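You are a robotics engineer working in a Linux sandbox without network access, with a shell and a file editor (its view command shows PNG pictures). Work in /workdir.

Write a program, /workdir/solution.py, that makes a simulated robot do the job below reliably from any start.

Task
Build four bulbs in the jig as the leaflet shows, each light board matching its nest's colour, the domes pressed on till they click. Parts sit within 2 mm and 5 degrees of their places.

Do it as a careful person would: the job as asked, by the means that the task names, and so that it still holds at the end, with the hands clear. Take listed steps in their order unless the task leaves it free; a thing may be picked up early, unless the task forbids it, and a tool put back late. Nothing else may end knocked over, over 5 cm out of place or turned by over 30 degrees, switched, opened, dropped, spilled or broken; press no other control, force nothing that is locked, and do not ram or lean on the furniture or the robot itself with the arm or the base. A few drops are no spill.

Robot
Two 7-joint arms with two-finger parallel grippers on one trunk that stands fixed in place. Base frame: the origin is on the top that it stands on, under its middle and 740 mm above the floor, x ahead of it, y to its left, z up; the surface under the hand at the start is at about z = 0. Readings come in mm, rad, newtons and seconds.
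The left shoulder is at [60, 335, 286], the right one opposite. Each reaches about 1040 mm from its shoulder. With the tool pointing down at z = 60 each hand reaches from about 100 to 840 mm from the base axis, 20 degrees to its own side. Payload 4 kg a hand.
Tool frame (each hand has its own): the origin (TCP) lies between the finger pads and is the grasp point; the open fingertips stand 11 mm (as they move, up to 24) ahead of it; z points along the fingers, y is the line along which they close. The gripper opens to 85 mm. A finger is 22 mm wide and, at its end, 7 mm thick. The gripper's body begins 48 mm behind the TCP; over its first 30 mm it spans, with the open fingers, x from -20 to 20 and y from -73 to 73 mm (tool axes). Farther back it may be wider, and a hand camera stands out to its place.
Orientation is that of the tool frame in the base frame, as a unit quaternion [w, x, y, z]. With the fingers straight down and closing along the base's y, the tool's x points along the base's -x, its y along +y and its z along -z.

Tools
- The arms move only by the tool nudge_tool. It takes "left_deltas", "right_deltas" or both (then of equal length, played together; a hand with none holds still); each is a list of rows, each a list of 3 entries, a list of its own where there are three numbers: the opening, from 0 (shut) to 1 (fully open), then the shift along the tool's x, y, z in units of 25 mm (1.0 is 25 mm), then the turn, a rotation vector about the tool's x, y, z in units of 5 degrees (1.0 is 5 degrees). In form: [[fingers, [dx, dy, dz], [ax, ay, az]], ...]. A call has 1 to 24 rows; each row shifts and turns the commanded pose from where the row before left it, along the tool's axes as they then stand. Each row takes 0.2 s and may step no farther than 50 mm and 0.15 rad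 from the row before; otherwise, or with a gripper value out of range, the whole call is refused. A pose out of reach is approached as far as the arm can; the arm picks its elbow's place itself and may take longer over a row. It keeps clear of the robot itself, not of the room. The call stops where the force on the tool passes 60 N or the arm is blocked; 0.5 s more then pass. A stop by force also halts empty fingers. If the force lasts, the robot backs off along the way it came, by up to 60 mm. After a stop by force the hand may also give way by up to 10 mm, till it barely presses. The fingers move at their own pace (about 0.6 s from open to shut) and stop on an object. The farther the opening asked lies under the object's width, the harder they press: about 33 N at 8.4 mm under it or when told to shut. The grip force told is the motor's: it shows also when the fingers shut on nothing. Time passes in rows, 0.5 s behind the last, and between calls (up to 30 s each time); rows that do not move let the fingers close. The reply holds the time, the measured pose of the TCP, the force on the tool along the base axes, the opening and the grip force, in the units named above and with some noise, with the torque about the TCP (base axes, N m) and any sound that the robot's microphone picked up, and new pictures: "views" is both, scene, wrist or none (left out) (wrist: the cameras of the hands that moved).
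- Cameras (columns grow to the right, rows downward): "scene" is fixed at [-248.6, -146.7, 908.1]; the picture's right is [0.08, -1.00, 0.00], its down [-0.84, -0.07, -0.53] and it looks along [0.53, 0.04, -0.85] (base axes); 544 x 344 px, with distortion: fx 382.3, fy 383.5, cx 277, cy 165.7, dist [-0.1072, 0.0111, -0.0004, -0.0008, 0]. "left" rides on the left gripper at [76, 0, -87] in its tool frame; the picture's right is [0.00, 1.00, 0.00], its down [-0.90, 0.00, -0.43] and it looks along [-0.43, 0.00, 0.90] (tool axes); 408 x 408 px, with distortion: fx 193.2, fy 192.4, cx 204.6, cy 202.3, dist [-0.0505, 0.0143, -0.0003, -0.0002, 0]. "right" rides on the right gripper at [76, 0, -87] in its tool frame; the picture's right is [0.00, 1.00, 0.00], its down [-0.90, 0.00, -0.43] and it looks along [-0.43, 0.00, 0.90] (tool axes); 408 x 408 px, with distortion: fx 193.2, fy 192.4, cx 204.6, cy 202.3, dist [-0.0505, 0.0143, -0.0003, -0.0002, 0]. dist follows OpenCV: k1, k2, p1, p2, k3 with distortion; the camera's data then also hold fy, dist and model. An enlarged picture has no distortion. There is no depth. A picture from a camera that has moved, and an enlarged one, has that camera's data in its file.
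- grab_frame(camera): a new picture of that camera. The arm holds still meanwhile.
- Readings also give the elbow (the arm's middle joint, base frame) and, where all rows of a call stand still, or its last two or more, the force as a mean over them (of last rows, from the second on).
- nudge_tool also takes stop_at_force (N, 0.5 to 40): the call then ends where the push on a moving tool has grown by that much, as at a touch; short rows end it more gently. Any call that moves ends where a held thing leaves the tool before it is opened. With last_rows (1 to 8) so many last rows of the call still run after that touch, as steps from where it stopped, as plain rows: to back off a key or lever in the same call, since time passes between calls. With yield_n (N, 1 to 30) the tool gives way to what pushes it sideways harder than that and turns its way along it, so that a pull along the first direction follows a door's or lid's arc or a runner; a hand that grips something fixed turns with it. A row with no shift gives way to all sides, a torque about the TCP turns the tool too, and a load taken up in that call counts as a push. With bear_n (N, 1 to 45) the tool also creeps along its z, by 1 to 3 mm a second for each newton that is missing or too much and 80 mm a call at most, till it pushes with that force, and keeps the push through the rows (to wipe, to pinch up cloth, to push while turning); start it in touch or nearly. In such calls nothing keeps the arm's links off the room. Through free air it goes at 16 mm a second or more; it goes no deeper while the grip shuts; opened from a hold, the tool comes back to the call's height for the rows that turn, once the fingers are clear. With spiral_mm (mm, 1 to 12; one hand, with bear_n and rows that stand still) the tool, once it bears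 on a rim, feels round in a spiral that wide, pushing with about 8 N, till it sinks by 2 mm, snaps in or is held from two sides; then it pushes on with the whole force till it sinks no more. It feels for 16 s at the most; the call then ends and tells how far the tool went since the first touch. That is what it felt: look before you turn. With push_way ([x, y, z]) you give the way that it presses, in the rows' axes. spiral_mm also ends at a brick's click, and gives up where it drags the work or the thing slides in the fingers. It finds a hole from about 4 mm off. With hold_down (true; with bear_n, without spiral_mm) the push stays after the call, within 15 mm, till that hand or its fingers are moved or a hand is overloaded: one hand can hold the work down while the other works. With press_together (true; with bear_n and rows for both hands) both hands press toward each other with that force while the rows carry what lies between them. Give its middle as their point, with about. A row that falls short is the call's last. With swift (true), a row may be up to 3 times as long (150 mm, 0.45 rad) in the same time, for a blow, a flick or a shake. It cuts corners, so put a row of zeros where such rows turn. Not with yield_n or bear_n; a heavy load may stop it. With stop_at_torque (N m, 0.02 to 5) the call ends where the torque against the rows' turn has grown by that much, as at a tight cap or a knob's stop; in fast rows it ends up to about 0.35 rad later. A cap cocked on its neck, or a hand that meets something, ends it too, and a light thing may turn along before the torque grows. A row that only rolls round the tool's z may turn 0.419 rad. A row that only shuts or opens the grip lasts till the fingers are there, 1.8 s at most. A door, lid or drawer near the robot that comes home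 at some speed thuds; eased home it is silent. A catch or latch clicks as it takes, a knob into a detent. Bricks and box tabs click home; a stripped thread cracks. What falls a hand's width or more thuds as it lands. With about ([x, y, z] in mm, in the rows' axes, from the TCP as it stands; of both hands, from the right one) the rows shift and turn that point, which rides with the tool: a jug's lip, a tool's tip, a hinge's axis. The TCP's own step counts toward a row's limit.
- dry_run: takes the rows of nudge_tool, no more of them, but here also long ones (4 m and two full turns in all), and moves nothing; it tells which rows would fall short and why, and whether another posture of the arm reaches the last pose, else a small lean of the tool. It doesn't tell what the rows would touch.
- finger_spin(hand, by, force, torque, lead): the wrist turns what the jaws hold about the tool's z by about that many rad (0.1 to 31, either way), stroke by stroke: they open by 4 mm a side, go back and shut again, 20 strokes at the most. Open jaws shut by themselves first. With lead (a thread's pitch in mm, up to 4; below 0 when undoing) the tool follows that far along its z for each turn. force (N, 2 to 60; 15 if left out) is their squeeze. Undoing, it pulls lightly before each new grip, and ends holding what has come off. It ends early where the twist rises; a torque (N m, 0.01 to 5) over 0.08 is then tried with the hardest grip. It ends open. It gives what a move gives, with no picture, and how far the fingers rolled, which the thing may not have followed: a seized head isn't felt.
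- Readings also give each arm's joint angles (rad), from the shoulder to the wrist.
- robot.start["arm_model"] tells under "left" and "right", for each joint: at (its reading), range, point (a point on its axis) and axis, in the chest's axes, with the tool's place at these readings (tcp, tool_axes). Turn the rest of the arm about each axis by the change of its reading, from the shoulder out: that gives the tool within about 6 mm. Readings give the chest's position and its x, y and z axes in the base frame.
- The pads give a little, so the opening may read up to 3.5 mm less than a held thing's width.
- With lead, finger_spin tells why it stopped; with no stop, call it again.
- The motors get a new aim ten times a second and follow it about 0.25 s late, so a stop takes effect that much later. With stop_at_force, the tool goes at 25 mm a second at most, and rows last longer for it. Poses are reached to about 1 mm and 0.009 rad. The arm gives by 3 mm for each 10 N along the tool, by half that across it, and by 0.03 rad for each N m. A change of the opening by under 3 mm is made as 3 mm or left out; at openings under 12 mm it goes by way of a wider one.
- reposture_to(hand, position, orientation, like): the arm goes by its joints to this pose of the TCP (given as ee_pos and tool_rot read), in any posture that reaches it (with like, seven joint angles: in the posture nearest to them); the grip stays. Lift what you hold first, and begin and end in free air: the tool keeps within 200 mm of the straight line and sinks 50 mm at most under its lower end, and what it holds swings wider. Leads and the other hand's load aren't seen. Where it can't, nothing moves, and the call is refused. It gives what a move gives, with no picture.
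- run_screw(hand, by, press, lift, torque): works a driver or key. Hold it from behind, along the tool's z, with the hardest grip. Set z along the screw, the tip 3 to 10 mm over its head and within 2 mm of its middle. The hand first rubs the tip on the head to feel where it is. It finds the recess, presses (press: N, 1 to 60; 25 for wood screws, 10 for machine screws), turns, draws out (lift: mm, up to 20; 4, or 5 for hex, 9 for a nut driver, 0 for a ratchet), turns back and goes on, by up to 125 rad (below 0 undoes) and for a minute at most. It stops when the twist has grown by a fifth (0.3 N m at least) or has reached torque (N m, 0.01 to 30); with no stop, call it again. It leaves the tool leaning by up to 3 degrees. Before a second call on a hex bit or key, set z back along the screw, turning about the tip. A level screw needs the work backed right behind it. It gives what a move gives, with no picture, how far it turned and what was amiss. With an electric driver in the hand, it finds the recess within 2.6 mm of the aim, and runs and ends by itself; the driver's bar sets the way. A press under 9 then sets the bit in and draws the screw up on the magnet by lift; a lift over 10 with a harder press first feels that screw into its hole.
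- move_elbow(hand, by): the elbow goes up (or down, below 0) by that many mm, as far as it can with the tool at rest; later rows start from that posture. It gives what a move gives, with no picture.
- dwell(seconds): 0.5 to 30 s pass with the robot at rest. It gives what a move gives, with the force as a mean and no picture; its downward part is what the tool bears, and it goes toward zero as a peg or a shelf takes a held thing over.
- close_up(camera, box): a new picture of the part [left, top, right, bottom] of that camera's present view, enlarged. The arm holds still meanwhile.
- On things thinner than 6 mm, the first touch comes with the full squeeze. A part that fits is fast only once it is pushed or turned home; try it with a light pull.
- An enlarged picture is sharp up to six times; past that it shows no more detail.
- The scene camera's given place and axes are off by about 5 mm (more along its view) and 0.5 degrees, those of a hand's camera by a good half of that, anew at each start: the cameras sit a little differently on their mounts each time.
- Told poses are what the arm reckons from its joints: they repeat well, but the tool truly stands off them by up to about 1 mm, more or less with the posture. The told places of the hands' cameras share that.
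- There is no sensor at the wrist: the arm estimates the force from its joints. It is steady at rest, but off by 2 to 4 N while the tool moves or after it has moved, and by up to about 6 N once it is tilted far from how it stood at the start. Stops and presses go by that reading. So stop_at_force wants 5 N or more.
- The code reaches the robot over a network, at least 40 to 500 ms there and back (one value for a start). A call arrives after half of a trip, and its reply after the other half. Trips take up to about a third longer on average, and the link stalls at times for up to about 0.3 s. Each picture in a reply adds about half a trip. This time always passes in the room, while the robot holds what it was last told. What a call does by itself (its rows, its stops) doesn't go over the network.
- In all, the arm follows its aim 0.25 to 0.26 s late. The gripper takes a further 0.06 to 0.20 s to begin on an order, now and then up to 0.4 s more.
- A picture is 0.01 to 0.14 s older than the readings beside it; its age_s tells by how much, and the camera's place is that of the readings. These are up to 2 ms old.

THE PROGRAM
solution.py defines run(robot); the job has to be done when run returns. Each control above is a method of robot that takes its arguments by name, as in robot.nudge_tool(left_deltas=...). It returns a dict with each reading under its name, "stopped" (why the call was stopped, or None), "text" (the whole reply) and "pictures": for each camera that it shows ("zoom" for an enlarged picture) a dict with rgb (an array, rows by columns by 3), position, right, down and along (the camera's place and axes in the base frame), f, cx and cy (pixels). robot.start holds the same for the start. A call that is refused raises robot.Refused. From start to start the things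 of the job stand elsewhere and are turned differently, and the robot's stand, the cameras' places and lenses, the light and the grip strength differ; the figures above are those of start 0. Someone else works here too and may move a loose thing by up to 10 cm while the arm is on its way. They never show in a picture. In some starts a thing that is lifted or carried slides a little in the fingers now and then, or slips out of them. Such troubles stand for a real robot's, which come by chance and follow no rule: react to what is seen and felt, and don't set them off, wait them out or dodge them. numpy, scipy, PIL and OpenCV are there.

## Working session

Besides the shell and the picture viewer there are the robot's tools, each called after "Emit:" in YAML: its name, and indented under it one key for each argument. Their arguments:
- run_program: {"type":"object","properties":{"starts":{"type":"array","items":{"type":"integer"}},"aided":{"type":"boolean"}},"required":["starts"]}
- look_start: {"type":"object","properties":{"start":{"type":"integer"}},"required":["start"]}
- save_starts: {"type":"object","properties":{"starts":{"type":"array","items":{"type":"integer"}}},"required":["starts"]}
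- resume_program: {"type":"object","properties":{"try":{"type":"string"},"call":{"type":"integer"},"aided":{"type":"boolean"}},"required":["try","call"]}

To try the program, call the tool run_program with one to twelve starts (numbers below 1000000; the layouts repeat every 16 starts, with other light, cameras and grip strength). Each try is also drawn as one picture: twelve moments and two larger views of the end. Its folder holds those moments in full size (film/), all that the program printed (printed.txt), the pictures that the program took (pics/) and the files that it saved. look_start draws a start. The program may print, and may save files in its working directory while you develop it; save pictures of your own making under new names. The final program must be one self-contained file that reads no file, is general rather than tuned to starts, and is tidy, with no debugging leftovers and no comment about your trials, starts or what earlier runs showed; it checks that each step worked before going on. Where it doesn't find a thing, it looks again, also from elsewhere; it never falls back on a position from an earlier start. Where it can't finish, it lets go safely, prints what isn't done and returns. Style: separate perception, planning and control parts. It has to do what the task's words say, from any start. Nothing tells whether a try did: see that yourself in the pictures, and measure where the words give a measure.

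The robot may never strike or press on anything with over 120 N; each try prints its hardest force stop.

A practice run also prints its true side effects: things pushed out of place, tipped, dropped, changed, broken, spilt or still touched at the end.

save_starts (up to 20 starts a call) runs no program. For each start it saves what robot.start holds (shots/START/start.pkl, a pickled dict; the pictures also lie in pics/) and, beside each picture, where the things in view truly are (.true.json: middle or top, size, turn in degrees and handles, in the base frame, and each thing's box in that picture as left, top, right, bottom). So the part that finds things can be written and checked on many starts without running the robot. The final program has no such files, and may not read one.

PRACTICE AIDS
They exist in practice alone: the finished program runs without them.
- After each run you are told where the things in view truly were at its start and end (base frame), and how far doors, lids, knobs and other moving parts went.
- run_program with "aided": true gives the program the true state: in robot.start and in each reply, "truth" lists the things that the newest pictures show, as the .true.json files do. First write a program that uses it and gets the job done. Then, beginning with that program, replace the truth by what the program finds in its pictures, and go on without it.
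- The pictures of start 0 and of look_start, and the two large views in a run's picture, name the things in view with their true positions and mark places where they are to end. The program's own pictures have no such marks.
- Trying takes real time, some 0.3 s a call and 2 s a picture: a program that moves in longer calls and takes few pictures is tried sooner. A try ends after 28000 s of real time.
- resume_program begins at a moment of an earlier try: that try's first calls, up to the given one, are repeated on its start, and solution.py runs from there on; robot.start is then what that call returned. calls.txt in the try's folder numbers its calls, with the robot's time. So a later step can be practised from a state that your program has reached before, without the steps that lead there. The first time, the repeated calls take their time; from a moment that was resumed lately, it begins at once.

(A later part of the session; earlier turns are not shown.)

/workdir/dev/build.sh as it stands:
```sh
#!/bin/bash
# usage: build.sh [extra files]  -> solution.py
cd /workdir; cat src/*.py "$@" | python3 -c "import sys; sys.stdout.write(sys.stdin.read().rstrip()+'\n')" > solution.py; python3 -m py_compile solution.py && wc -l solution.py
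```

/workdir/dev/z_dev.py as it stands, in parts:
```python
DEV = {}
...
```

```bash
cd /workdir && cat src/i_job.py
```

```text
# ======================================================================================
# The job: getting about, and finding things
# ======================================================================================

SURVEY_SPOTS, SURVEY_HEIGHT = ((450, -250), (630, -380), (240, -110), (170, 130)), 330.0
FINGER_FREE_BOXES = ((0, 0, 228, 228), (180, 0, 408, 228))


class Mover:
    """Takes the arms from place to place, one at a time, with the other one out of the way."""

    def __init__(self, planner):
        self.planner = planner

    def travel(self, arm, joints, floor, pose=None):
        path = self.planner.path(arm, joints, floor)
        for via in path[:-1]:
            arm.swing(via)
        arm.swing(path[-1], pose)

    def park(self, arm, floor=CLUTTER_HEIGHT):
        if np.abs(arm.joints - arm.rest)[:6].max() > 0.15:
            self.travel(arm, np.append(arm.rest[:6], arm.joints[6]), floor)

    def go(self, arm, station, floor=CLUTTER_HEIGHT):
        """Swings the arm to a station's upper pose."""
        self.park(self.planner.other(arm), floor)
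        try:
            self.travel(arm, station.joints, floor, station.hover)
        except Setback:
            self.planner.bar(arm, station)
            raise

    def lift(self, arm, height, slant=0.0):
        """Raises the hand, plumb at first, by as much of this height as its joints allow."""
        shifts = np.linspace(1, 0, 5)[:, None] * (height * UP + slant)
        pos, rot = arm.kinematics.forward(np.tile(arm.joints, (5, 1)))[:2]
        reached = arm.kinematics.follow(np.tile(arm.joints, (5, 1)), pos, pos + shifts, rot)[1]
        shift = shifts[reached.argmax()]
        arm.glide(arm.aim.shifted(min(shift[2], PLUMB_RISE) * UP), arm.aim.shifted(shift), step=15)

    def rise(self, arm, slant=0.0):
        """Lifts the hand till fingers and load are clear of the things on the table."""
        spheres = np.vstack([finger_spheres(arm.opening)] + ([part_spheres(arm.load)] if arm.load else []))
        height = self.planner.hover_height(arm.pose.pos) - arm.pose.apply(spheres[:, :3])[:, 2].min()
        if height > 3:
            self.lift(arm, height, slant)


class Scout:
    """Finds the things on the bench with the hands' cameras."""

    def __init__(self, planner, mover):
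        self.planner, self.mover, self.bench, self.arms = planner, mover, planner.bench, planner.arms
        self.facings = itertools.cycle(np.radians([135, 0, 225, 90, 315, 180, 45, 270]))

    def prepare(self):
        """Learns where everything is, and how the cameras sit."""
        right, left = self.arms
        views = self.survey(right)
        for arm in self.arms:
            arm.rest = self.planner.parking(arm)
        close_views, poses = self.calibrate(right)
        for view in views:
            view.camera = view.told @ right.correction
        find_bench(views, self.bench)
        along = poses[-1].pos - poses[0].pos
        self.bench.jig = standing(*(poses[0].pos + along / 2)[:2], 0, np.arctan2(along[1], along[0]))
        self.bench.nests = [Nest(pose, self.read_label(k, views + close_views)) for k, pose in enumerate(poses)]
        take_stock(self.bench, views)
        note("stock", [n.colour for n in self.bench.nests], *[f"\n   {p.kind} {p.colour or ''} {p.middle} {np.degrees(p.tilt):.0f} {p.score:.2f}" for p in self.bench.parts])
        views, _ = self.calibrate(left)
        left.tint = table_tint(views + [View(left.lens)])

    def survey(self, arm):
        """Looks down on the table from high up, if need be from more sides, till jig and leaflet are found."""
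        pictures, floor = [], SURVEY_HEIGHT - 60
        for each in self.arms:
            self.mover.lift(each, 60)
        for yaw in np.radians([135, 90, -45]):
            for spot in SURVEY_SPOTS:
                tool = Pose(np.array([*spot, SURVEY_HEIGHT]), tool_axes(yaw))
                stations = self.planner.stations(arm, self.planner.room(arm, FULL_OPENING, floor=floor), [tool])
                with suppress(Setback):
                    self.mover.go(arm, nearest(arm, [s for s in stations if abs(s.joints[2]) < 0.1] or stations), floor)
                    pictures += [arm.picture(box) for box in FINGER_FREE_BOXES]
            if pictures:
                arm.tint = table_tint(pictures)
                find_bench([sort_colours(view, arm.tint) for view in pictures], self.bench)
            if self.bench.jig and self.bench.leaflet:
                return pictures
        raise Setback("the jig and the leaflet can't be found")

    def calibrate(self, arm):
        """Looks at the nests from several sides, to learn their places and how the camera sits."""
        middle, along, views, sides = self.bench.jig.apply(30 * UP), self.bench.jig.rot[:, 0], [], []
        for distance in (250, 215, 235, 200, 260, 220, 240):
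            stations = [station for station in self.planner.viewpoints(arm, middle, distance)
                        if all(angle_between(station.tool.rot[:, 1], side) > 1.2 for side in sides[-2:])]
            with suppress(Setback):
                self.mover.go(arm, nearest(arm, stations))
                sides.append(arm.pose.rot[:, 1])
                views.append(arm.look_at(middle, 130))
            if len(views) >= 3:
                correction, poses, miss = calibrate(views, nest_row(*middle[:2], np.arctan2(along[1], along[0])))
                note("calib", arm.side, correction and (correction.pos, np.degrees(Rotation.from_matrix(correction.rot).as_rotvec())), miss, poses[0].pos, poses[3].pos)
                if miss < 0.6:
                    arm.correction = correction
                    return views, poses
        raise Setback(f"the {arm.side} camera can't make out the nests")

    def read_label(self, k, views):
        """The colour of nest k's label; where the views don't tell, it is looked at from nearer by."""
        for _ in range(4):
            if colour := label_colour(views, self.bench.jig, k):
                return colour
            with suppress(Setback):
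                views = [self.view_of(self.bench.jig.apply(label_points(k).mean(0)), 220, self.arms[:1])]
        raise Setback(f"the colour of nest {k + 1} can't be read")

    def view_of(self, point, distance, arms=None, half=None):
        """A new picture of a point, taken from another side each time as far as may be."""
        def viewpoints(arm):
            return [replace(station, cost=station.cost + 0.3 * station.tool.rot[:, 0] @ facing)
                    for station in self.planner.viewpoints(arm, point, distance)]

        facing = heading(next(self.facings))
        arm, station = best_of(arms or self.arms, viewpoints)
        arm.set_opening(FULL_OPENING)
        self.mover.go(arm, station)
        return arm.look_at(point, half or distance / 2)

    def look_round(self, point):
        """Takes stock of what lies round a point."""
        with suppress(Setback):
            take_stock(self.bench, [self.view_of(point * [1, 1, 0], 330)])
            note("look round", point, [f"{p.kind} {p.middle} {np.degrees(p.tilt):.0f} {p.score:.2f}" for p in self.bench.parts if flat_distance(p.middle, point) < 200])

    def lookouts(self, near):
        """Spots that cover the table twice over, the nearest ones to a point first."""
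        spots = [near]
        for shift in (0, 110):
            points = grid(np.arange(-220, 1000, 220) + shift, np.arange(-770, 450, 220) + shift, [0])
            points = points[(self.bench.from_edge(points) > 0) & (self.bench.to_tall(points + 10 * UP) > 0)]
            spots += sorted(points, key=lambda point: flat_distance(point, near))
        return spots


# ======================================================================================
# The job: handling one part
# ======================================================================================

FIT_TOLERANCE, HARDEST_PUSH = 1.3, 32.0


class Handler:
    """Takes parts, puts them in their places and checks that they are there."""

    def __init__(self, planner, mover):
        self.planner, self.mover, self.bench, self.arms = planner, mover, planner.bench, planner.arms

    def take(self, carry):
        """Looks at the part from above, and grasps it where it truly is."""
        arm, planned = carry.arm, carry.part
        arm.set_opening(carry.opening)
        self.mover.go(arm, carry.pick)
        self.bench.parts.remove(planned)
        take_stock(self.bench, [arm.look_at(planned.middle, 75)])
        part = sighting_of(planned, self.bench.parts)
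        if not part:
            self.planner.bar(arm, carry.pick)
            raise Lost(planned, f"the {planned.kind} isn't where it was")
        tool = moved_with(carry.pick.tool, planned, part)
        note("  seen", part.middle - planned.middle, f"score {part.score:.2f}")
        stations = self.planner.picks(arm, part, [tool], carry.opening)
        if differ(tool, carry.pick.tool, 15, 0.3) or not stations or stations[0].cost > carry.pick.cost + 2:
            raise Setback(f"the {part.kind} needs another grip")
        self.bench.parts.remove(part)
        self.pick_up(replace(carry, part=part, pick=replace(stations[0], joints=carry.pick.joints)))

    def pick_up(self, carry):
        """Comes down on the part from above its station, grasps it and lifts it."""
        arm, part, tool = carry.arm, carry.part, carry.pick.tool
        try:
            if arm.feel_to(carry.pick.hover, tool.shifted(PLUMB_RISE * UP), tool):
                raise Lost(part, f"the fingers met something on the way to the {part.kind}")
            arm.grasp(part)
            note("  grasped", f"width {arm.width:.1f} force {arm.reading('grip_force'):.0f}", "lag", arm.pose.pos - arm.aim.pos)
        except Setback:
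            self.planner.bar(arm, carry.pick)
            arm.set_opening(max(carry.opening, arm.width + 4))
            raise
        finally:
            self.mover.rise(arm, carry.pick.slant)

    def sight_seat(self, arm, nest):
        """Sees the load and its seat in one picture; returns the seat, and the tool pose that lets the load go."""
        seat, held = SEATS[arm.load.kind], arm.held
        view = arm.look_at(held.middle - 8 * UP, 50)
        held.pose = fit_held(view, held, arm.pose)
        arm.load.pose = arm.pose.inverse() @ held.pose
        place = fit_seat(view, nest, hand_cover(view, arm.pose, arm.width, held)).shifted(seat.base * UP)
        upright = turn_onto(held.pose.axis, UP) @ arm.pose.rot
        tool = Pose(place.pos - upright @ arm.load.pose.pos, upright)
        return place, tool.shifted(drop_needed(arm.load, tool, nest.pose.pos[2] + seat.clear) * UP)

    def insert(self, arm, nest):
        """Lowers the load into its seat, and lets it go."""
        kind, seat = arm.load.kind, SEATS[arm.load.kind]
        self.mover.go(arm, nearest(arm, self.planner.seatings(arm, arm.load, nest)))
        rim = nest.pose.pos[2] + seat.rim
        for _ in range(3):
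            if arm.feel_to(arm.aim.shifted((rim + 14 - arm.held.pose.pos[2]) * UP)):
                raise Setback(f"the {kind} met something over its nest")
            place, tool = self.sight_seat(arm, nest)
            ready = tool.shifted(max(3, rim + 5 - (tool @ arm.load.pose).pos[2]) * UP)
            arm.feel_to(arm.aim_for(ready))
            arm.feel_to(arm.aim_for(ready.shifted(-2.5 * UP)), arm.aim_for(tool.shifted(-0.7 * UP)), step=2.5)
            note("  down", "end", arm.pose.pos - tool.pos, "F", arm.reading("force"))
            if arm.pose.pos[2] - tool.pos[2] < seat.slack:
                nest.put(replace(arm.release(), pose=place))
                self.mover.rise(arm)
                if kind in PLAIN_SUPPORT and shows_seated(arm.look_at(nest.unchecked.middle, 48), nest.unchecked) and not DEV.get("press"):
                    nest.unchecked = None
                return
        raise Setback(f"the {kind} doesn't go into its seat")

    def press_home(self, nest):
        """Presses the nest's last part home, which also tells whether it is there and sits straight."""
        part = nest.unchecked
        proud = self.press(*best_of(self.arms, lambda arm: self.planner.presses(arm, nest, part)), part.kind)
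        if proud < -2 * FIT_TOLERANCE:
            nest.strike_off()
            raise Lost(part, f"the {part.kind} isn't in its seat")
        if proud > FIT_TOLERANCE:
            self.take_off(nest, proud)
            raise Setback(f"the {part.kind} sat crooked")
        nest.unchecked = None

    def press(self, arm, station, kind):
        """Presses with the fingertips, on a dome till it clicks; returns how far the part then stands proud."""
        def proud():
            return arm.pose.pos[2] - station.tool.pos[2]

        arm.set_opening(SEATS[kind].spread)
        self.mover.go(arm, station)
        if not arm.feel_to(station.tool.shifted(8 * UP)):
            arm.feel_to(station.tool.shifted(-7 * UP), step=2.5)
        resting, clicked = arm.reading("force")[2], False
        first = proud()
        for _ in range(12):
            push = arm.reading("force")[2] - resting
            if clicked or push > HARDEST_PUSH or proud() < (-2 if kind == "dome" else FIT_TOLERANCE):
                break
            clicked = bool(arm.glide(arm.aim.shifted(-2 * UP)).get("heard"))
        height = proud()
        note("  press", kind, f"first {first:.1f} last {height:.1f} clicked {clicked} push {arm.reading('force')[2] - resting:.0f}")
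        self.mover.rise(arm)
        return 0.0 if clicked and abs(height) < 2 else height

    def take_off(self, nest, proud):
        """Lifts the nest's last part off again; a driver lies too deep for that."""
        part = replace(nest.unchecked, pose=nest.unchecked.pose.shifted(proud / 2 * UP))
        for carry in self.planner.carries(part, [None]) if part.kind != "driver" else []:
            carry.arm.set_opening(carry.opening)
            self.mover.go(carry.arm, carry.pick)
            self.pick_up(carry)
            nest.strike_off()

    def set_aside(self, arm, nests):
        """Puts the load down on a free spot of the table."""
        station = self.planner.best_aside(arm, nests)
        note("  aside", station.tool.pos, f"lean {np.degrees(angle_between(station.tool.axis, -UP)):.0f} rest {np.degrees(station.rest_tilt):.0f} cost {station.cost:.1f}")
        self.mover.go(arm, station)
        if not arm.feel_to(station.tool.shifted(8 * UP)):
            arm.feel_to(arm.aim_for(station.tool.shifted(-0.5 * UP)), step=2.5)
        self.bench.parts.insert(0, settled(arm.release(), station.rest_tilt))
        self.mover.rise(arm)


# ======================================================================================
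# The job: the leaflet's steps
# ======================================================================================

STEPS = ("housing", "driver", "sink", "board", "dome")
TRIES_PER_STEP, COSTLIEST_CARRY = 18, 7.0


class Job:
    def __init__(self, robot):
        readings = dict(robot.start)
        self.arms = [Arm(robot, side, readings) for side in ("right", "left")]
        self.bench = Bench([arm.kinematics.points[0, :2] for arm in self.arms])
        self.planner = Planner(self.bench, self.arms)
        self.mover = Mover(self.planner)
        self.scout = Scout(self.planner, self.mover)
        self.handler = Handler(self.planner, self.mover)

    def open_nests(self, kind):
        return [nest for nest in self.bench.nests if len(nest.holds) == STEPS.index(kind) and not nest.unchecked]

    def candidates(self, kind):
        """The surest parts for this step, one for each open nest at most, with the nests that they may go to."""
        nests, found = self.open_nests(kind), []
        for colour in sorted({nest.colour for nest in nests}) if kind == "board" else [None]:
            wanted = [nest for nest in nests if colour in (None, nest.colour)]
            parts = [part for part in self.bench.parts if (part.kind, part.colour) == (kind, colour)]
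            found += [(part, wanted) for part in parts[:len(wanted)]]
        return found

    def next_carry(self, kind):
        """A carry to a nest, the part with the least choice first; else one that makes a part easier to take."""
        candidates = self.candidates(kind)
        options = list(filter(None, (self.planner.carries(part, nests) for part, nests in candidates)))
        if easy := [carries for carries in options if carries[0].cost < COSTLIEST_CARRY]:
            return max(easy, key=lambda carries: carries[-1].cost - carries[0].cost - 3 * len(carries))[0]
        direct = min((carries[0] for carries in options), key=lambda carry: carry.cost, default=None)
        for part, _ in candidates:
            for aside in self.planner.carries(part, [None]):
                return direct if direct and direct.cost < aside.cost + 4 else aside
        neighbours = [other for part, _ in candidates for other in self.bench.parts
                      if other is not part and flat_distance(other.middle, part.middle) < 80]
        return direct or next((carry for other in neighbours for carry in self.planner.carries(other, [None])), None)

    def supply(self, kind):
        """Takes one more part of this kind to its nest, or on the way there."""
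        carry = self.next_carry(kind)
        if not carry:
            self.planner.barred.clear()
            part, _ = self.candidates(kind)[0]
            self.bench.parts.remove(part)
            raise Lost(part, f"there is no way to grasp the {kind} as it seems to lie")
        note(kind, carry.part.middle, f"tilt {np.degrees(carry.part.tilt):.0f}", carry.arm.side, carry.nest and self.bench.nests.index(carry.nest), f"cost {carry.cost:.1f} lean {np.degrees(angle_between(carry.pick.tool.axis, -UP)):.0f} slant {np.linalg.norm(carry.pick.slant):.0f}")
        self.handler.take(carry)
        if carry.nest:
            self.handler.insert(carry.arm, carry.nest)
        else:
            self.handler.set_aside(carry.arm, self.open_nests(kind))

    def step(self, kind):
        """Gives every nest that is ready for it a part of this kind."""
        self.planner.barred.clear()
        lookouts = self.scout.lookouts(self.bench.jig.pos)
        for _ in range(TRIES_PER_STEP):
            try:
                for nest in self.bench.nests:
                    if nest.unchecked and nest.unchecked.kind == kind:
                        self.handler.press_home(nest)
                while lookouts and len(self.candidates(kind)) < len(self.open_nests(kind)):
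                    self.bench.tumbled.add(kind)
                    self.scout.look_round(lookouts.pop(0))
                if not self.candidates(kind):
                    return
                self.supply(kind)
            except Setback as setback:
                note("SETBACK", setback)
                self.free_hands()
                if isinstance(setback, Lost):
                    self.bench.tumbled.add(setback.part.kind)
                    lookouts = self.scout.lookouts(setback.part.middle)
                    self.scout.look_round(lookouts.pop(0))
                if isinstance(setback, Dropped):
                    self.suspect_nest(setback.part)

    def suspect_nest(self, part):
        """A part that slipped out over a nest may have fallen into it, so that has to be checked."""
        for nest in self.open_nests(part.kind):
            if flat_distance(nest.pose.pos, part.middle) < 30 and part.colour in (None, nest.colour):
                nest.put(replace(part, pose=nest.pose.shifted(SEATS[part.kind].base * UP)))

    def free_hands(self):
        """Lifts the hands clear of everything, and puts down what they hold."""
        for arm, _ in itertools.product(self.arms, range(3)):
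            with suppress(Setback):
                self.mover.rise(arm)
                if arm.load:
                    self.handler.set_aside(arm, self.open_nests(arm.load.kind))

    def undone(self):
        found = [f"the {nest.unchecked.kind} of bulb {k + 1} isn't home"
                 for k, nest in enumerate(self.bench.nests) if nest.unchecked]
        return found + [f"bulb {k + 1} lacks its {', '.join(STEPS[len(nest.holds):])}"
                        for k, nest in enumerate(self.bench.nests) if len(nest.holds) < len(STEPS)]


def run(robot):
    job = Job(robot)
    DEV["job"] = job
    try:
        job.scout.prepare()
    except Setback as setback:
        print(f"No bulb is built: {setback}.")
        return
    for kind in STEPS:
        job.step(kind)
    job.free_hands()
    for arm in job.arms:
        with suppress(Setback):
            job.mover.park(arm)
    note("end", [len(nest.holds) for nest in job.bench.nests])
    print(f"Not done: {'; '.join(job.undone())}." if job.undone() else "Four bulbs are built.")
```

```bash
cd /workdir && cat > dev/z_press.py <<'EOF'


DEV["press"] = True
EOF
dev/build.sh dev/z_dev.py dev/z_press.py && cat src/a_head.py src/b_models.py
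```

```text
2199 solution.py
"""Builds four bulbs in the jig, step by step as the leaflet shows.

The file has five parts: models of the things, perception, planning, control and the job itself.
Lengths are in mm, angles in rad, forces in N; places are in the base frame unless said otherwise.
"""
import itertools
from contextlib import suppress
from dataclasses import dataclass, field, replace
from functools import cached_property

import cv2
import numpy as np
from scipy.optimize import least_squares
from scipy.sparse.csgraph import dijkstra
from scipy.spatial.transform import Rotation

# ======================================================================================
# Geometry
# ======================================================================================

X, Y, UP = np.eye(3)
TOOL_DOWN = np.diag([-1.0, 1.0, -1.0])


class Setback(Exception):
    """A step didn't work; the job goes on with another try."""


class Lost(Setback):
    """A part isn't where it was thought to be."""

    def __init__(self, part, message):
        super().__init__(message)
        self.part = part


class Dropped(Lost):
    """The fingers are empty, though they should hold a part."""


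def unit(v):
    return v / np.maximum(np.linalg.norm(v, axis=-1, keepdims=True), 1e-12)


def wrap(angle):
    return (angle + np.pi) % (2 * np.pi) - np.pi


def turn(rotvec):
    return Rotation.from_rotvec(rotvec).as_matrix()


def heading(angle):
    return np.array([np.cos(angle), np.sin(angle), 0.0])


def angle_between(a, b):
    return float(np.arccos(np.clip(unit(a) @ unit(b), -1, 1)))


def turn_onto(a, b):
    """The smallest rotation that takes direction a to direction b."""
    return turn(unit(np.cross(a, b) + 1e-12 * X) * angle_between(a, b))


def tool_axes(yaw, pitch=0.0):
    """Tool axes for a hand whose camera looks toward the heading yaw; pitch lifts the fingertips that way."""
    return turn(yaw * UP) @ TOOL_DOWN @ turn(-pitch * Y)


def flat_distance(a, b):
    return float(np.linalg.norm((a - b)[:2]))


@dataclass
class Pose:
    """A frame: its origin, and its axes as the columns of rot."""
    pos: np.ndarray
    rot: np.ndarray

    def __matmul__(self, other):
        return Pose(self.apply(other.pos), self.rot @ other.rot)

    def apply(self, points):
        return points @ self.rot.T + self.pos

    def local(self, points):
        return (points - self.pos) @ self.rot

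    def inverse(self):
        return Pose(-self.pos @ self.rot, self.rot.T)

    def shifted(self, by):
        return Pose(self.pos + by, self.rot)

    @property
    def axis(self):
        return self.rot[:, 2]


def differ(a, b, distance, angle):
    """Whether two poses are farther apart, or more turned, than this."""
    return np.linalg.norm(a.pos - b.pos) > distance or Rotation.from_matrix(a.rot.T @ b.rot).magnitude() > angle


def standing(x, y, z=0.0, angle=0.0):
    return Pose(np.array([x, y, z], float), turn(angle * UP))


def grid(*axes):
    return np.stack(np.meshgrid(*axes), -1).reshape(-1, len(axes)).astype(float)


# ======================================================================================
# Models of the things
# ======================================================================================

class Shape:
    """A round body, given by the (radius, height) outline of its half section, anticlockwise.

    Above the height round_to the outline only bounds the body, and gives no edges.
    """
    CELL = 0.25

    def __init__(self, outline, creases=(), round_to=np.inf):
        self.outline, self.round_to = np.array(outline, float), round_to
        self.creases = np.array(creases, float).reshape(-1, 2)
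        self.radius, self.height = self.outline.max(0)
        mirrored = self.outline * [-1, 1]
        width = int((self.radius + 2) / self.CELL)
        solid = np.zeros((int((self.height + 4) / self.CELL), 2 * width), np.uint8)
        for half in (self.outline, mirrored):
            cv2.fillPoly(solid, [np.round((half + [0, 2]) / self.CELL + [width, 0]).astype(np.int32)], 1)
        self.solid = cv2.erode(solid, np.ones((3, 3), np.uint8))[:, width:].astype(bool)

    def contains(self, points):
        row = np.round((points[..., 2] + 2) / self.CELL).astype(int).clip(0, self.solid.shape[0] - 1)
        col = np.round(np.hypot(points[..., 0], points[..., 1]) / self.CELL).astype(int)
        return self.solid[row, col.clip(0, self.solid.shape[1] - 1)]

    def edges(self, eye, spacing):
        """Points and directions of the creases and outlines that are seen from eye (own frame)."""
        points, directions = [], []
        side = np.diff(self.outline, axis=0)
        length = np.linalg.norm(side, axis=1)
        normal = side[:, ::-1] * [1, -1] / length[:, None]
        level = (normal * (self.outline[:-1] - [0, eye[2]])).sum(1)
        away, bearing = np.hypot(eye[0], eye[1]) + 1e-9, np.arctan2(eye[1], eye[0])

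        def add_ring(radius, height, between=None):
            phi = np.linspace(-np.pi, np.pi, max(8, int(2 * np.pi * radius / spacing)), endpoint=False)
            if between:
                facing = [normal[k, 0] * away * np.cos(phi) > level[k] for k in between]
                phi = phi[facing[0] != facing[1]]
            c, s = np.cos(phi + bearing), np.sin(phi + bearing)
            points.append(np.stack([radius * c, radius * s, height + 0 * c], 1))
            directions.append(np.stack([-s, c, 0 * c], 1))

        for radius, height in self.creases:
            add_ring(radius, height)
        for k in range(1, len(side)):
            if not (np.abs(self.creases - self.outline[k]).sum(1) < 0.1).any():
                add_ring(*self.outline[k], between=(k - 1, k))
        for k in np.flatnonzero((normal[:, 0] > 0.05) & (np.abs(level) < np.abs(normal[:, 0]) * away)):
            count = max(1, int(length[k] / spacing))
            along = self.outline[k] + side[k] * (np.arange(count)[:, None] + 0.5) / count
            for sign in (-1, 1):
                out = heading(bearing + sign * np.arccos(level[k] / (normal[k, 0] * away)))
                points.append(along[:, :1] * out + along[:, 1:] * UP)
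                directions.append(np.tile(unit(side[k, 0] * out + side[k, 1] * UP), (count, 1)))
        points, directions = np.vstack(points), np.vstack(directions)
        sight = unit(eye - points)
        hidden = self.contains(points[:, None] + sight[:, None] * np.arange(0.8, 70, 0.8)[:, None]).any(1)
        keep = ~hidden & (np.abs((sight * directions).sum(1)) < 0.97) & (points[:, 2] <= self.round_to)
        return points[keep], directions[keep]


def dome_outline():
    arc = np.radians(np.arange(0, 91, 7.5))
    return [(0, 0), (26.5, 0), (27.2, 8.3)] + list(zip(27.5 * np.cos(arc), 16.6 + 27.9 * np.sin(arc)))


SHAPES = {
    "nest": Shape([(13.5, 0), (19, 0), (19, 22), (15, 22), (13.5, 20), (13.5, 0)],
                  [(19, 22), (15, 22), (13.5, 20)]),
    "housing": Shape([(0, 0), (8, 0), (13, 6), (13, 24), (18, 36), (26, 54), (26, 56), (23.1, 56),
                      (23.1, 61.2), (22.4, 62), (21.3, 62), (20.5, 61.2), (20.5, 56), (17.5, 56),
                      (10.5, 26), (10.5, 14), (0, 14)],
                     [(26, 56), (22.4, 62), (21.3, 62), (20.5, 56), (17.5, 56)]),
    "driver": Shape([(0, 0), (7.7, 0), (9.9, 2.2), (9.9, 29.3), (8.6, 30), (8.6, 39), (0, 39)], [(9.9, 29.3)], 29.5),
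    "sink": Shape([(0, 0), (20, 0), (20, 13.7), (18.6, 13.7), (17.5, 12.3), (17.5, 11), (0, 11)],
                  [(20, 13.7), (18.6, 13.7), (17.5, 11)]),
    "board": Shape([(0, 0), (16.9, 0), (16.9, 1.4), (6.9, 1.4), (6.9, 12.2), (6.2, 12.9), (0, 12.9)],
                   [(16.9, 1.4), (6.2, 12.9), (6.9, 1.4)]),
    "dome": Shape(dome_outline()),
}

# Tilts, in degrees, at which the parts are laid out, and at which they can come to rest after a fall.
SUPPLIED_TILTS = {"housing": (0, 74), "driver": (0,), "sink": (0,), "board": (0,), "dome": (0,)}
RESTING_TILTS = {"housing": (0, 74, 180), "driver": (0, 90), "sink": (0, 90, 180), "board": (0, 133, 180),
                 "dome": (0, 180)}

NEST_FLOOR, NEST_PITCH = 10.0, 80.0
JIG_PLATE, LABEL_OFFSET = ((-170, -52), (170, 32)), -38.0
TRAY_PLATE, TRAY_FLOOR, TRAY_TOP = ((-74, -74), (74, 74)), 6.0, 24.0
LEAFLET_WIDTH, LEAFLET_TOP, LEAFLET_DEPTH = 420.0, (149.0, 257.0), 175.0
FINGER_HALF_WIDTH, FULL_OPENING = 11.0, 85.0


def fingertip_reach(opening):
    """How far the fingertips stand ahead of the TCP."""
    return 24.0 - 57.0 + np.sqrt(57.0 ** 2 - (opening / 2 - 5.8) ** 2)


def rim_points(kind, count):
    """Points on the rims that span a part, in its own frame."""
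    outline = SHAPES[kind].outline
    rims = outline[cv2.convexHull(outline.astype(np.float32), returnPoints=False)[:, 0]]
    return np.array([r * heading(a) + z * UP for r, z in rims for a in np.arange(count) * 2 * np.pi / count])


RIMS = {kind: rim_points(kind, 16) for kind in RESTING_TILTS}


def resting_pose(kind, tilt, yaw):
    """How a part lies on a level top, tilted toward the heading yaw, with its middle over the origin."""
    rot = turn(yaw * UP) @ turn(tilt * Y)
    pos = -rot[:, 2] * SHAPES[kind].height / 2
    pos[2] = -(RIMS[kind] @ rot[2]).min()
    return Pose(pos, rot)


def to_box(points, low, high):
    beyond = np.maximum(np.array(low) - points, points - np.array(high))
    return np.linalg.norm(np.maximum(beyond, 0), axis=-1) + np.minimum(beyond.max(-1), 0)


def to_cylinder(points, radius, bottom, top):
    section = np.stack([np.hypot(points[..., 0], points[..., 1]), points[..., 2]], -1)
    return to_box(section, (-radius, bottom), (radius, top))


def to_rod(points, start, end, radius):
    start, along = np.array(start, float), np.subtract(end, start)
    share = np.clip((points - start) @ along / (along @ along), 0, 1)
    return np.linalg.norm(points - start - share[..., None] * along, axis=-1) - radius


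def to_trunk(points):
    """Distance to the robot's trunk: a foot, a bracket, a leaning mast and its head."""
    return np.minimum.reduce([
        to_cylinder(points, 52, -50, 47), to_cylinder(points, 42, 0, 90),
        to_box(points, (-116, -29, 82), (80, 29, 110)),
        to_rod(points, (0, 0, 107), (-112, 0, 830), 21), to_rod(points, (-108, -40, 840), (-108, 40, 840), 80)])


def to_leaflet(points):
    back, top = LEAFLET_TOP
    front = points[..., 1:] @ unit(np.array([-top, back]))
    bounds = to_box(points, (-LEAFLET_WIDTH / 2, -5, -50), (LEAFLET_WIDTH / 2, LEAFLET_DEPTH, top + 5))
    return np.maximum(front, bounds)


def to_tray(points):
    (left, near), (right, far) = TRAY_PLATE
    return np.minimum(to_box(points, (left, near, -50), (right, far, TRAY_FLOOR)),
                      to_cylinder(np.abs(points) - [40, 40, 0], 19.5, -50, TRAY_TOP))


def to_jig(points):
    (left, near), (right, far) = JIG_PLATE
    folded = points.copy()
    folded[..., 0] = np.abs(np.abs(points[..., 0]) - NEST_PITCH) - NEST_PITCH / 2
    return np.minimum(to_box(points, (left, near, -50), (right, far, NEST_FLOOR)),
                      to_cylinder(folded, 19, 0, NEST_FLOOR + SHAPES["nest"].height))


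@dataclass(eq=False)
class Part:
    kind: str
    pose: Pose
    colour: str = None
    score: float = 0.0

    @property
    def middle(self):
        return self.pose.apply(SHAPES[self.kind].height / 2 * UP)

    @property
    def tilt(self):
        return angle_between(self.pose.axis, UP)

    @property
    def upright(self):
        return self.tilt < 0.1

    @property
    def lying(self):
        return np.sin(self.tilt) > 0.1

    @property
    def upside_down(self):
        return self.tilt > 1.9

    def distance(self, points):
        local, shape = self.pose.local(points), SHAPES[self.kind]
        if self.kind == "housing":
            return np.minimum.reduce([to_cylinder(local, 26, 44, 62), to_cylinder(local, 21.5, 30, 44),
                                      to_cylinder(local, 15.5, 0, 30)])
        if self.kind == "dome":
            return np.maximum(to_rod(local, (0, 0, 0), (0, 0, 17), 27.5), -local[..., 2])
        if self.kind == "board":
            return np.minimum(to_cylinder(local, 17, 0, 2), to_cylinder(local, 7, 0, shape.height))
        return to_cylinder(local, shape.radius, 0, shape.height + (self.kind == "driver"))


def settled(part, tilt):
    """The part after it has come to rest on the table at this tilt."""
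    pose = resting_pose(part.kind, tilt, np.arctan2(part.pose.axis[1], part.pose.axis[0]))
    return Part(part.kind, pose.shifted(part.middle * [1, 1, 0]), part.colour, score=1.0)


@dataclass(eq=False)
class Nest:
    """A nest, the parts that it holds by their kinds, and the last of them while that is yet to be checked."""
    pose: Pose
    colour: str
    holds: dict = field(default_factory=dict)
    unchecked: Part = None

    def put(self, part):
        self.holds[part.kind] = self.unchecked = part

    def strike_off(self):
        del self.holds[self.unchecked.kind]
        self.unchecked = None


@dataclass
class Bench:
    """What is known of the bench. The y axes of wall and leaflet point into them; top outlines the table."""
    columns: list
    leaflet: Pose = None
    wall: Pose = None
    jig: Pose = None
    tray: Pose = None
    top: np.ndarray = field(default_factory=lambda: np.zeros((0, 2), np.float32))
    nests: list = field(default_factory=list)
    parts: list = field(default_factory=list)
    tumbled: set = field(default_factory=set)

    @property
    def built(self):
        return [part for nest in self.nests for part in nest.holds.values()]

    def to_tall(self, points):
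        """Distance to the trunk, the arms' columns, the leaflet and the wall."""
        distances = [to_trunk(points)] + [to_cylinder(points - [x, y, 0], 52, -50, 290) for x, y in self.columns]
        if self.leaflet:
            distances += [to_leaflet(self.leaflet.local(points)), -self.wall.local(points)[..., 1]]
        return np.minimum.reduce(distances)

    def to_jig(self, points):
        return to_jig(self.jig.local(points)) if self.jig else np.full(points.shape[:-1], np.inf)

    def to_tray(self, points):
        return to_tray(self.tray.local(points)) if self.tray else np.full(points.shape[:-1], np.inf)

    def from_edge(self, points):
        """How far points lie inside the table's outline."""
        return np.array([cv2.pointPolygonTest(self.top, (float(x), float(y)), True) for x, y, _ in points])

    def floor_at(self, point):
        """The height of the level top under a point."""
        under = point * [1, 1, 0] - 20 * UP
        return TRAY_FLOOR if self.to_tray(under) < -8 else NEST_FLOOR if self.to_jig(under) < -4 else 0.0

    def stack_under(self, part):
        """The built parts that a loose one lies on."""
        return [built for nest in self.nests for built in nest.holds.values()
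                if flat_distance(nest.pose.pos, part.middle) < 20]
```

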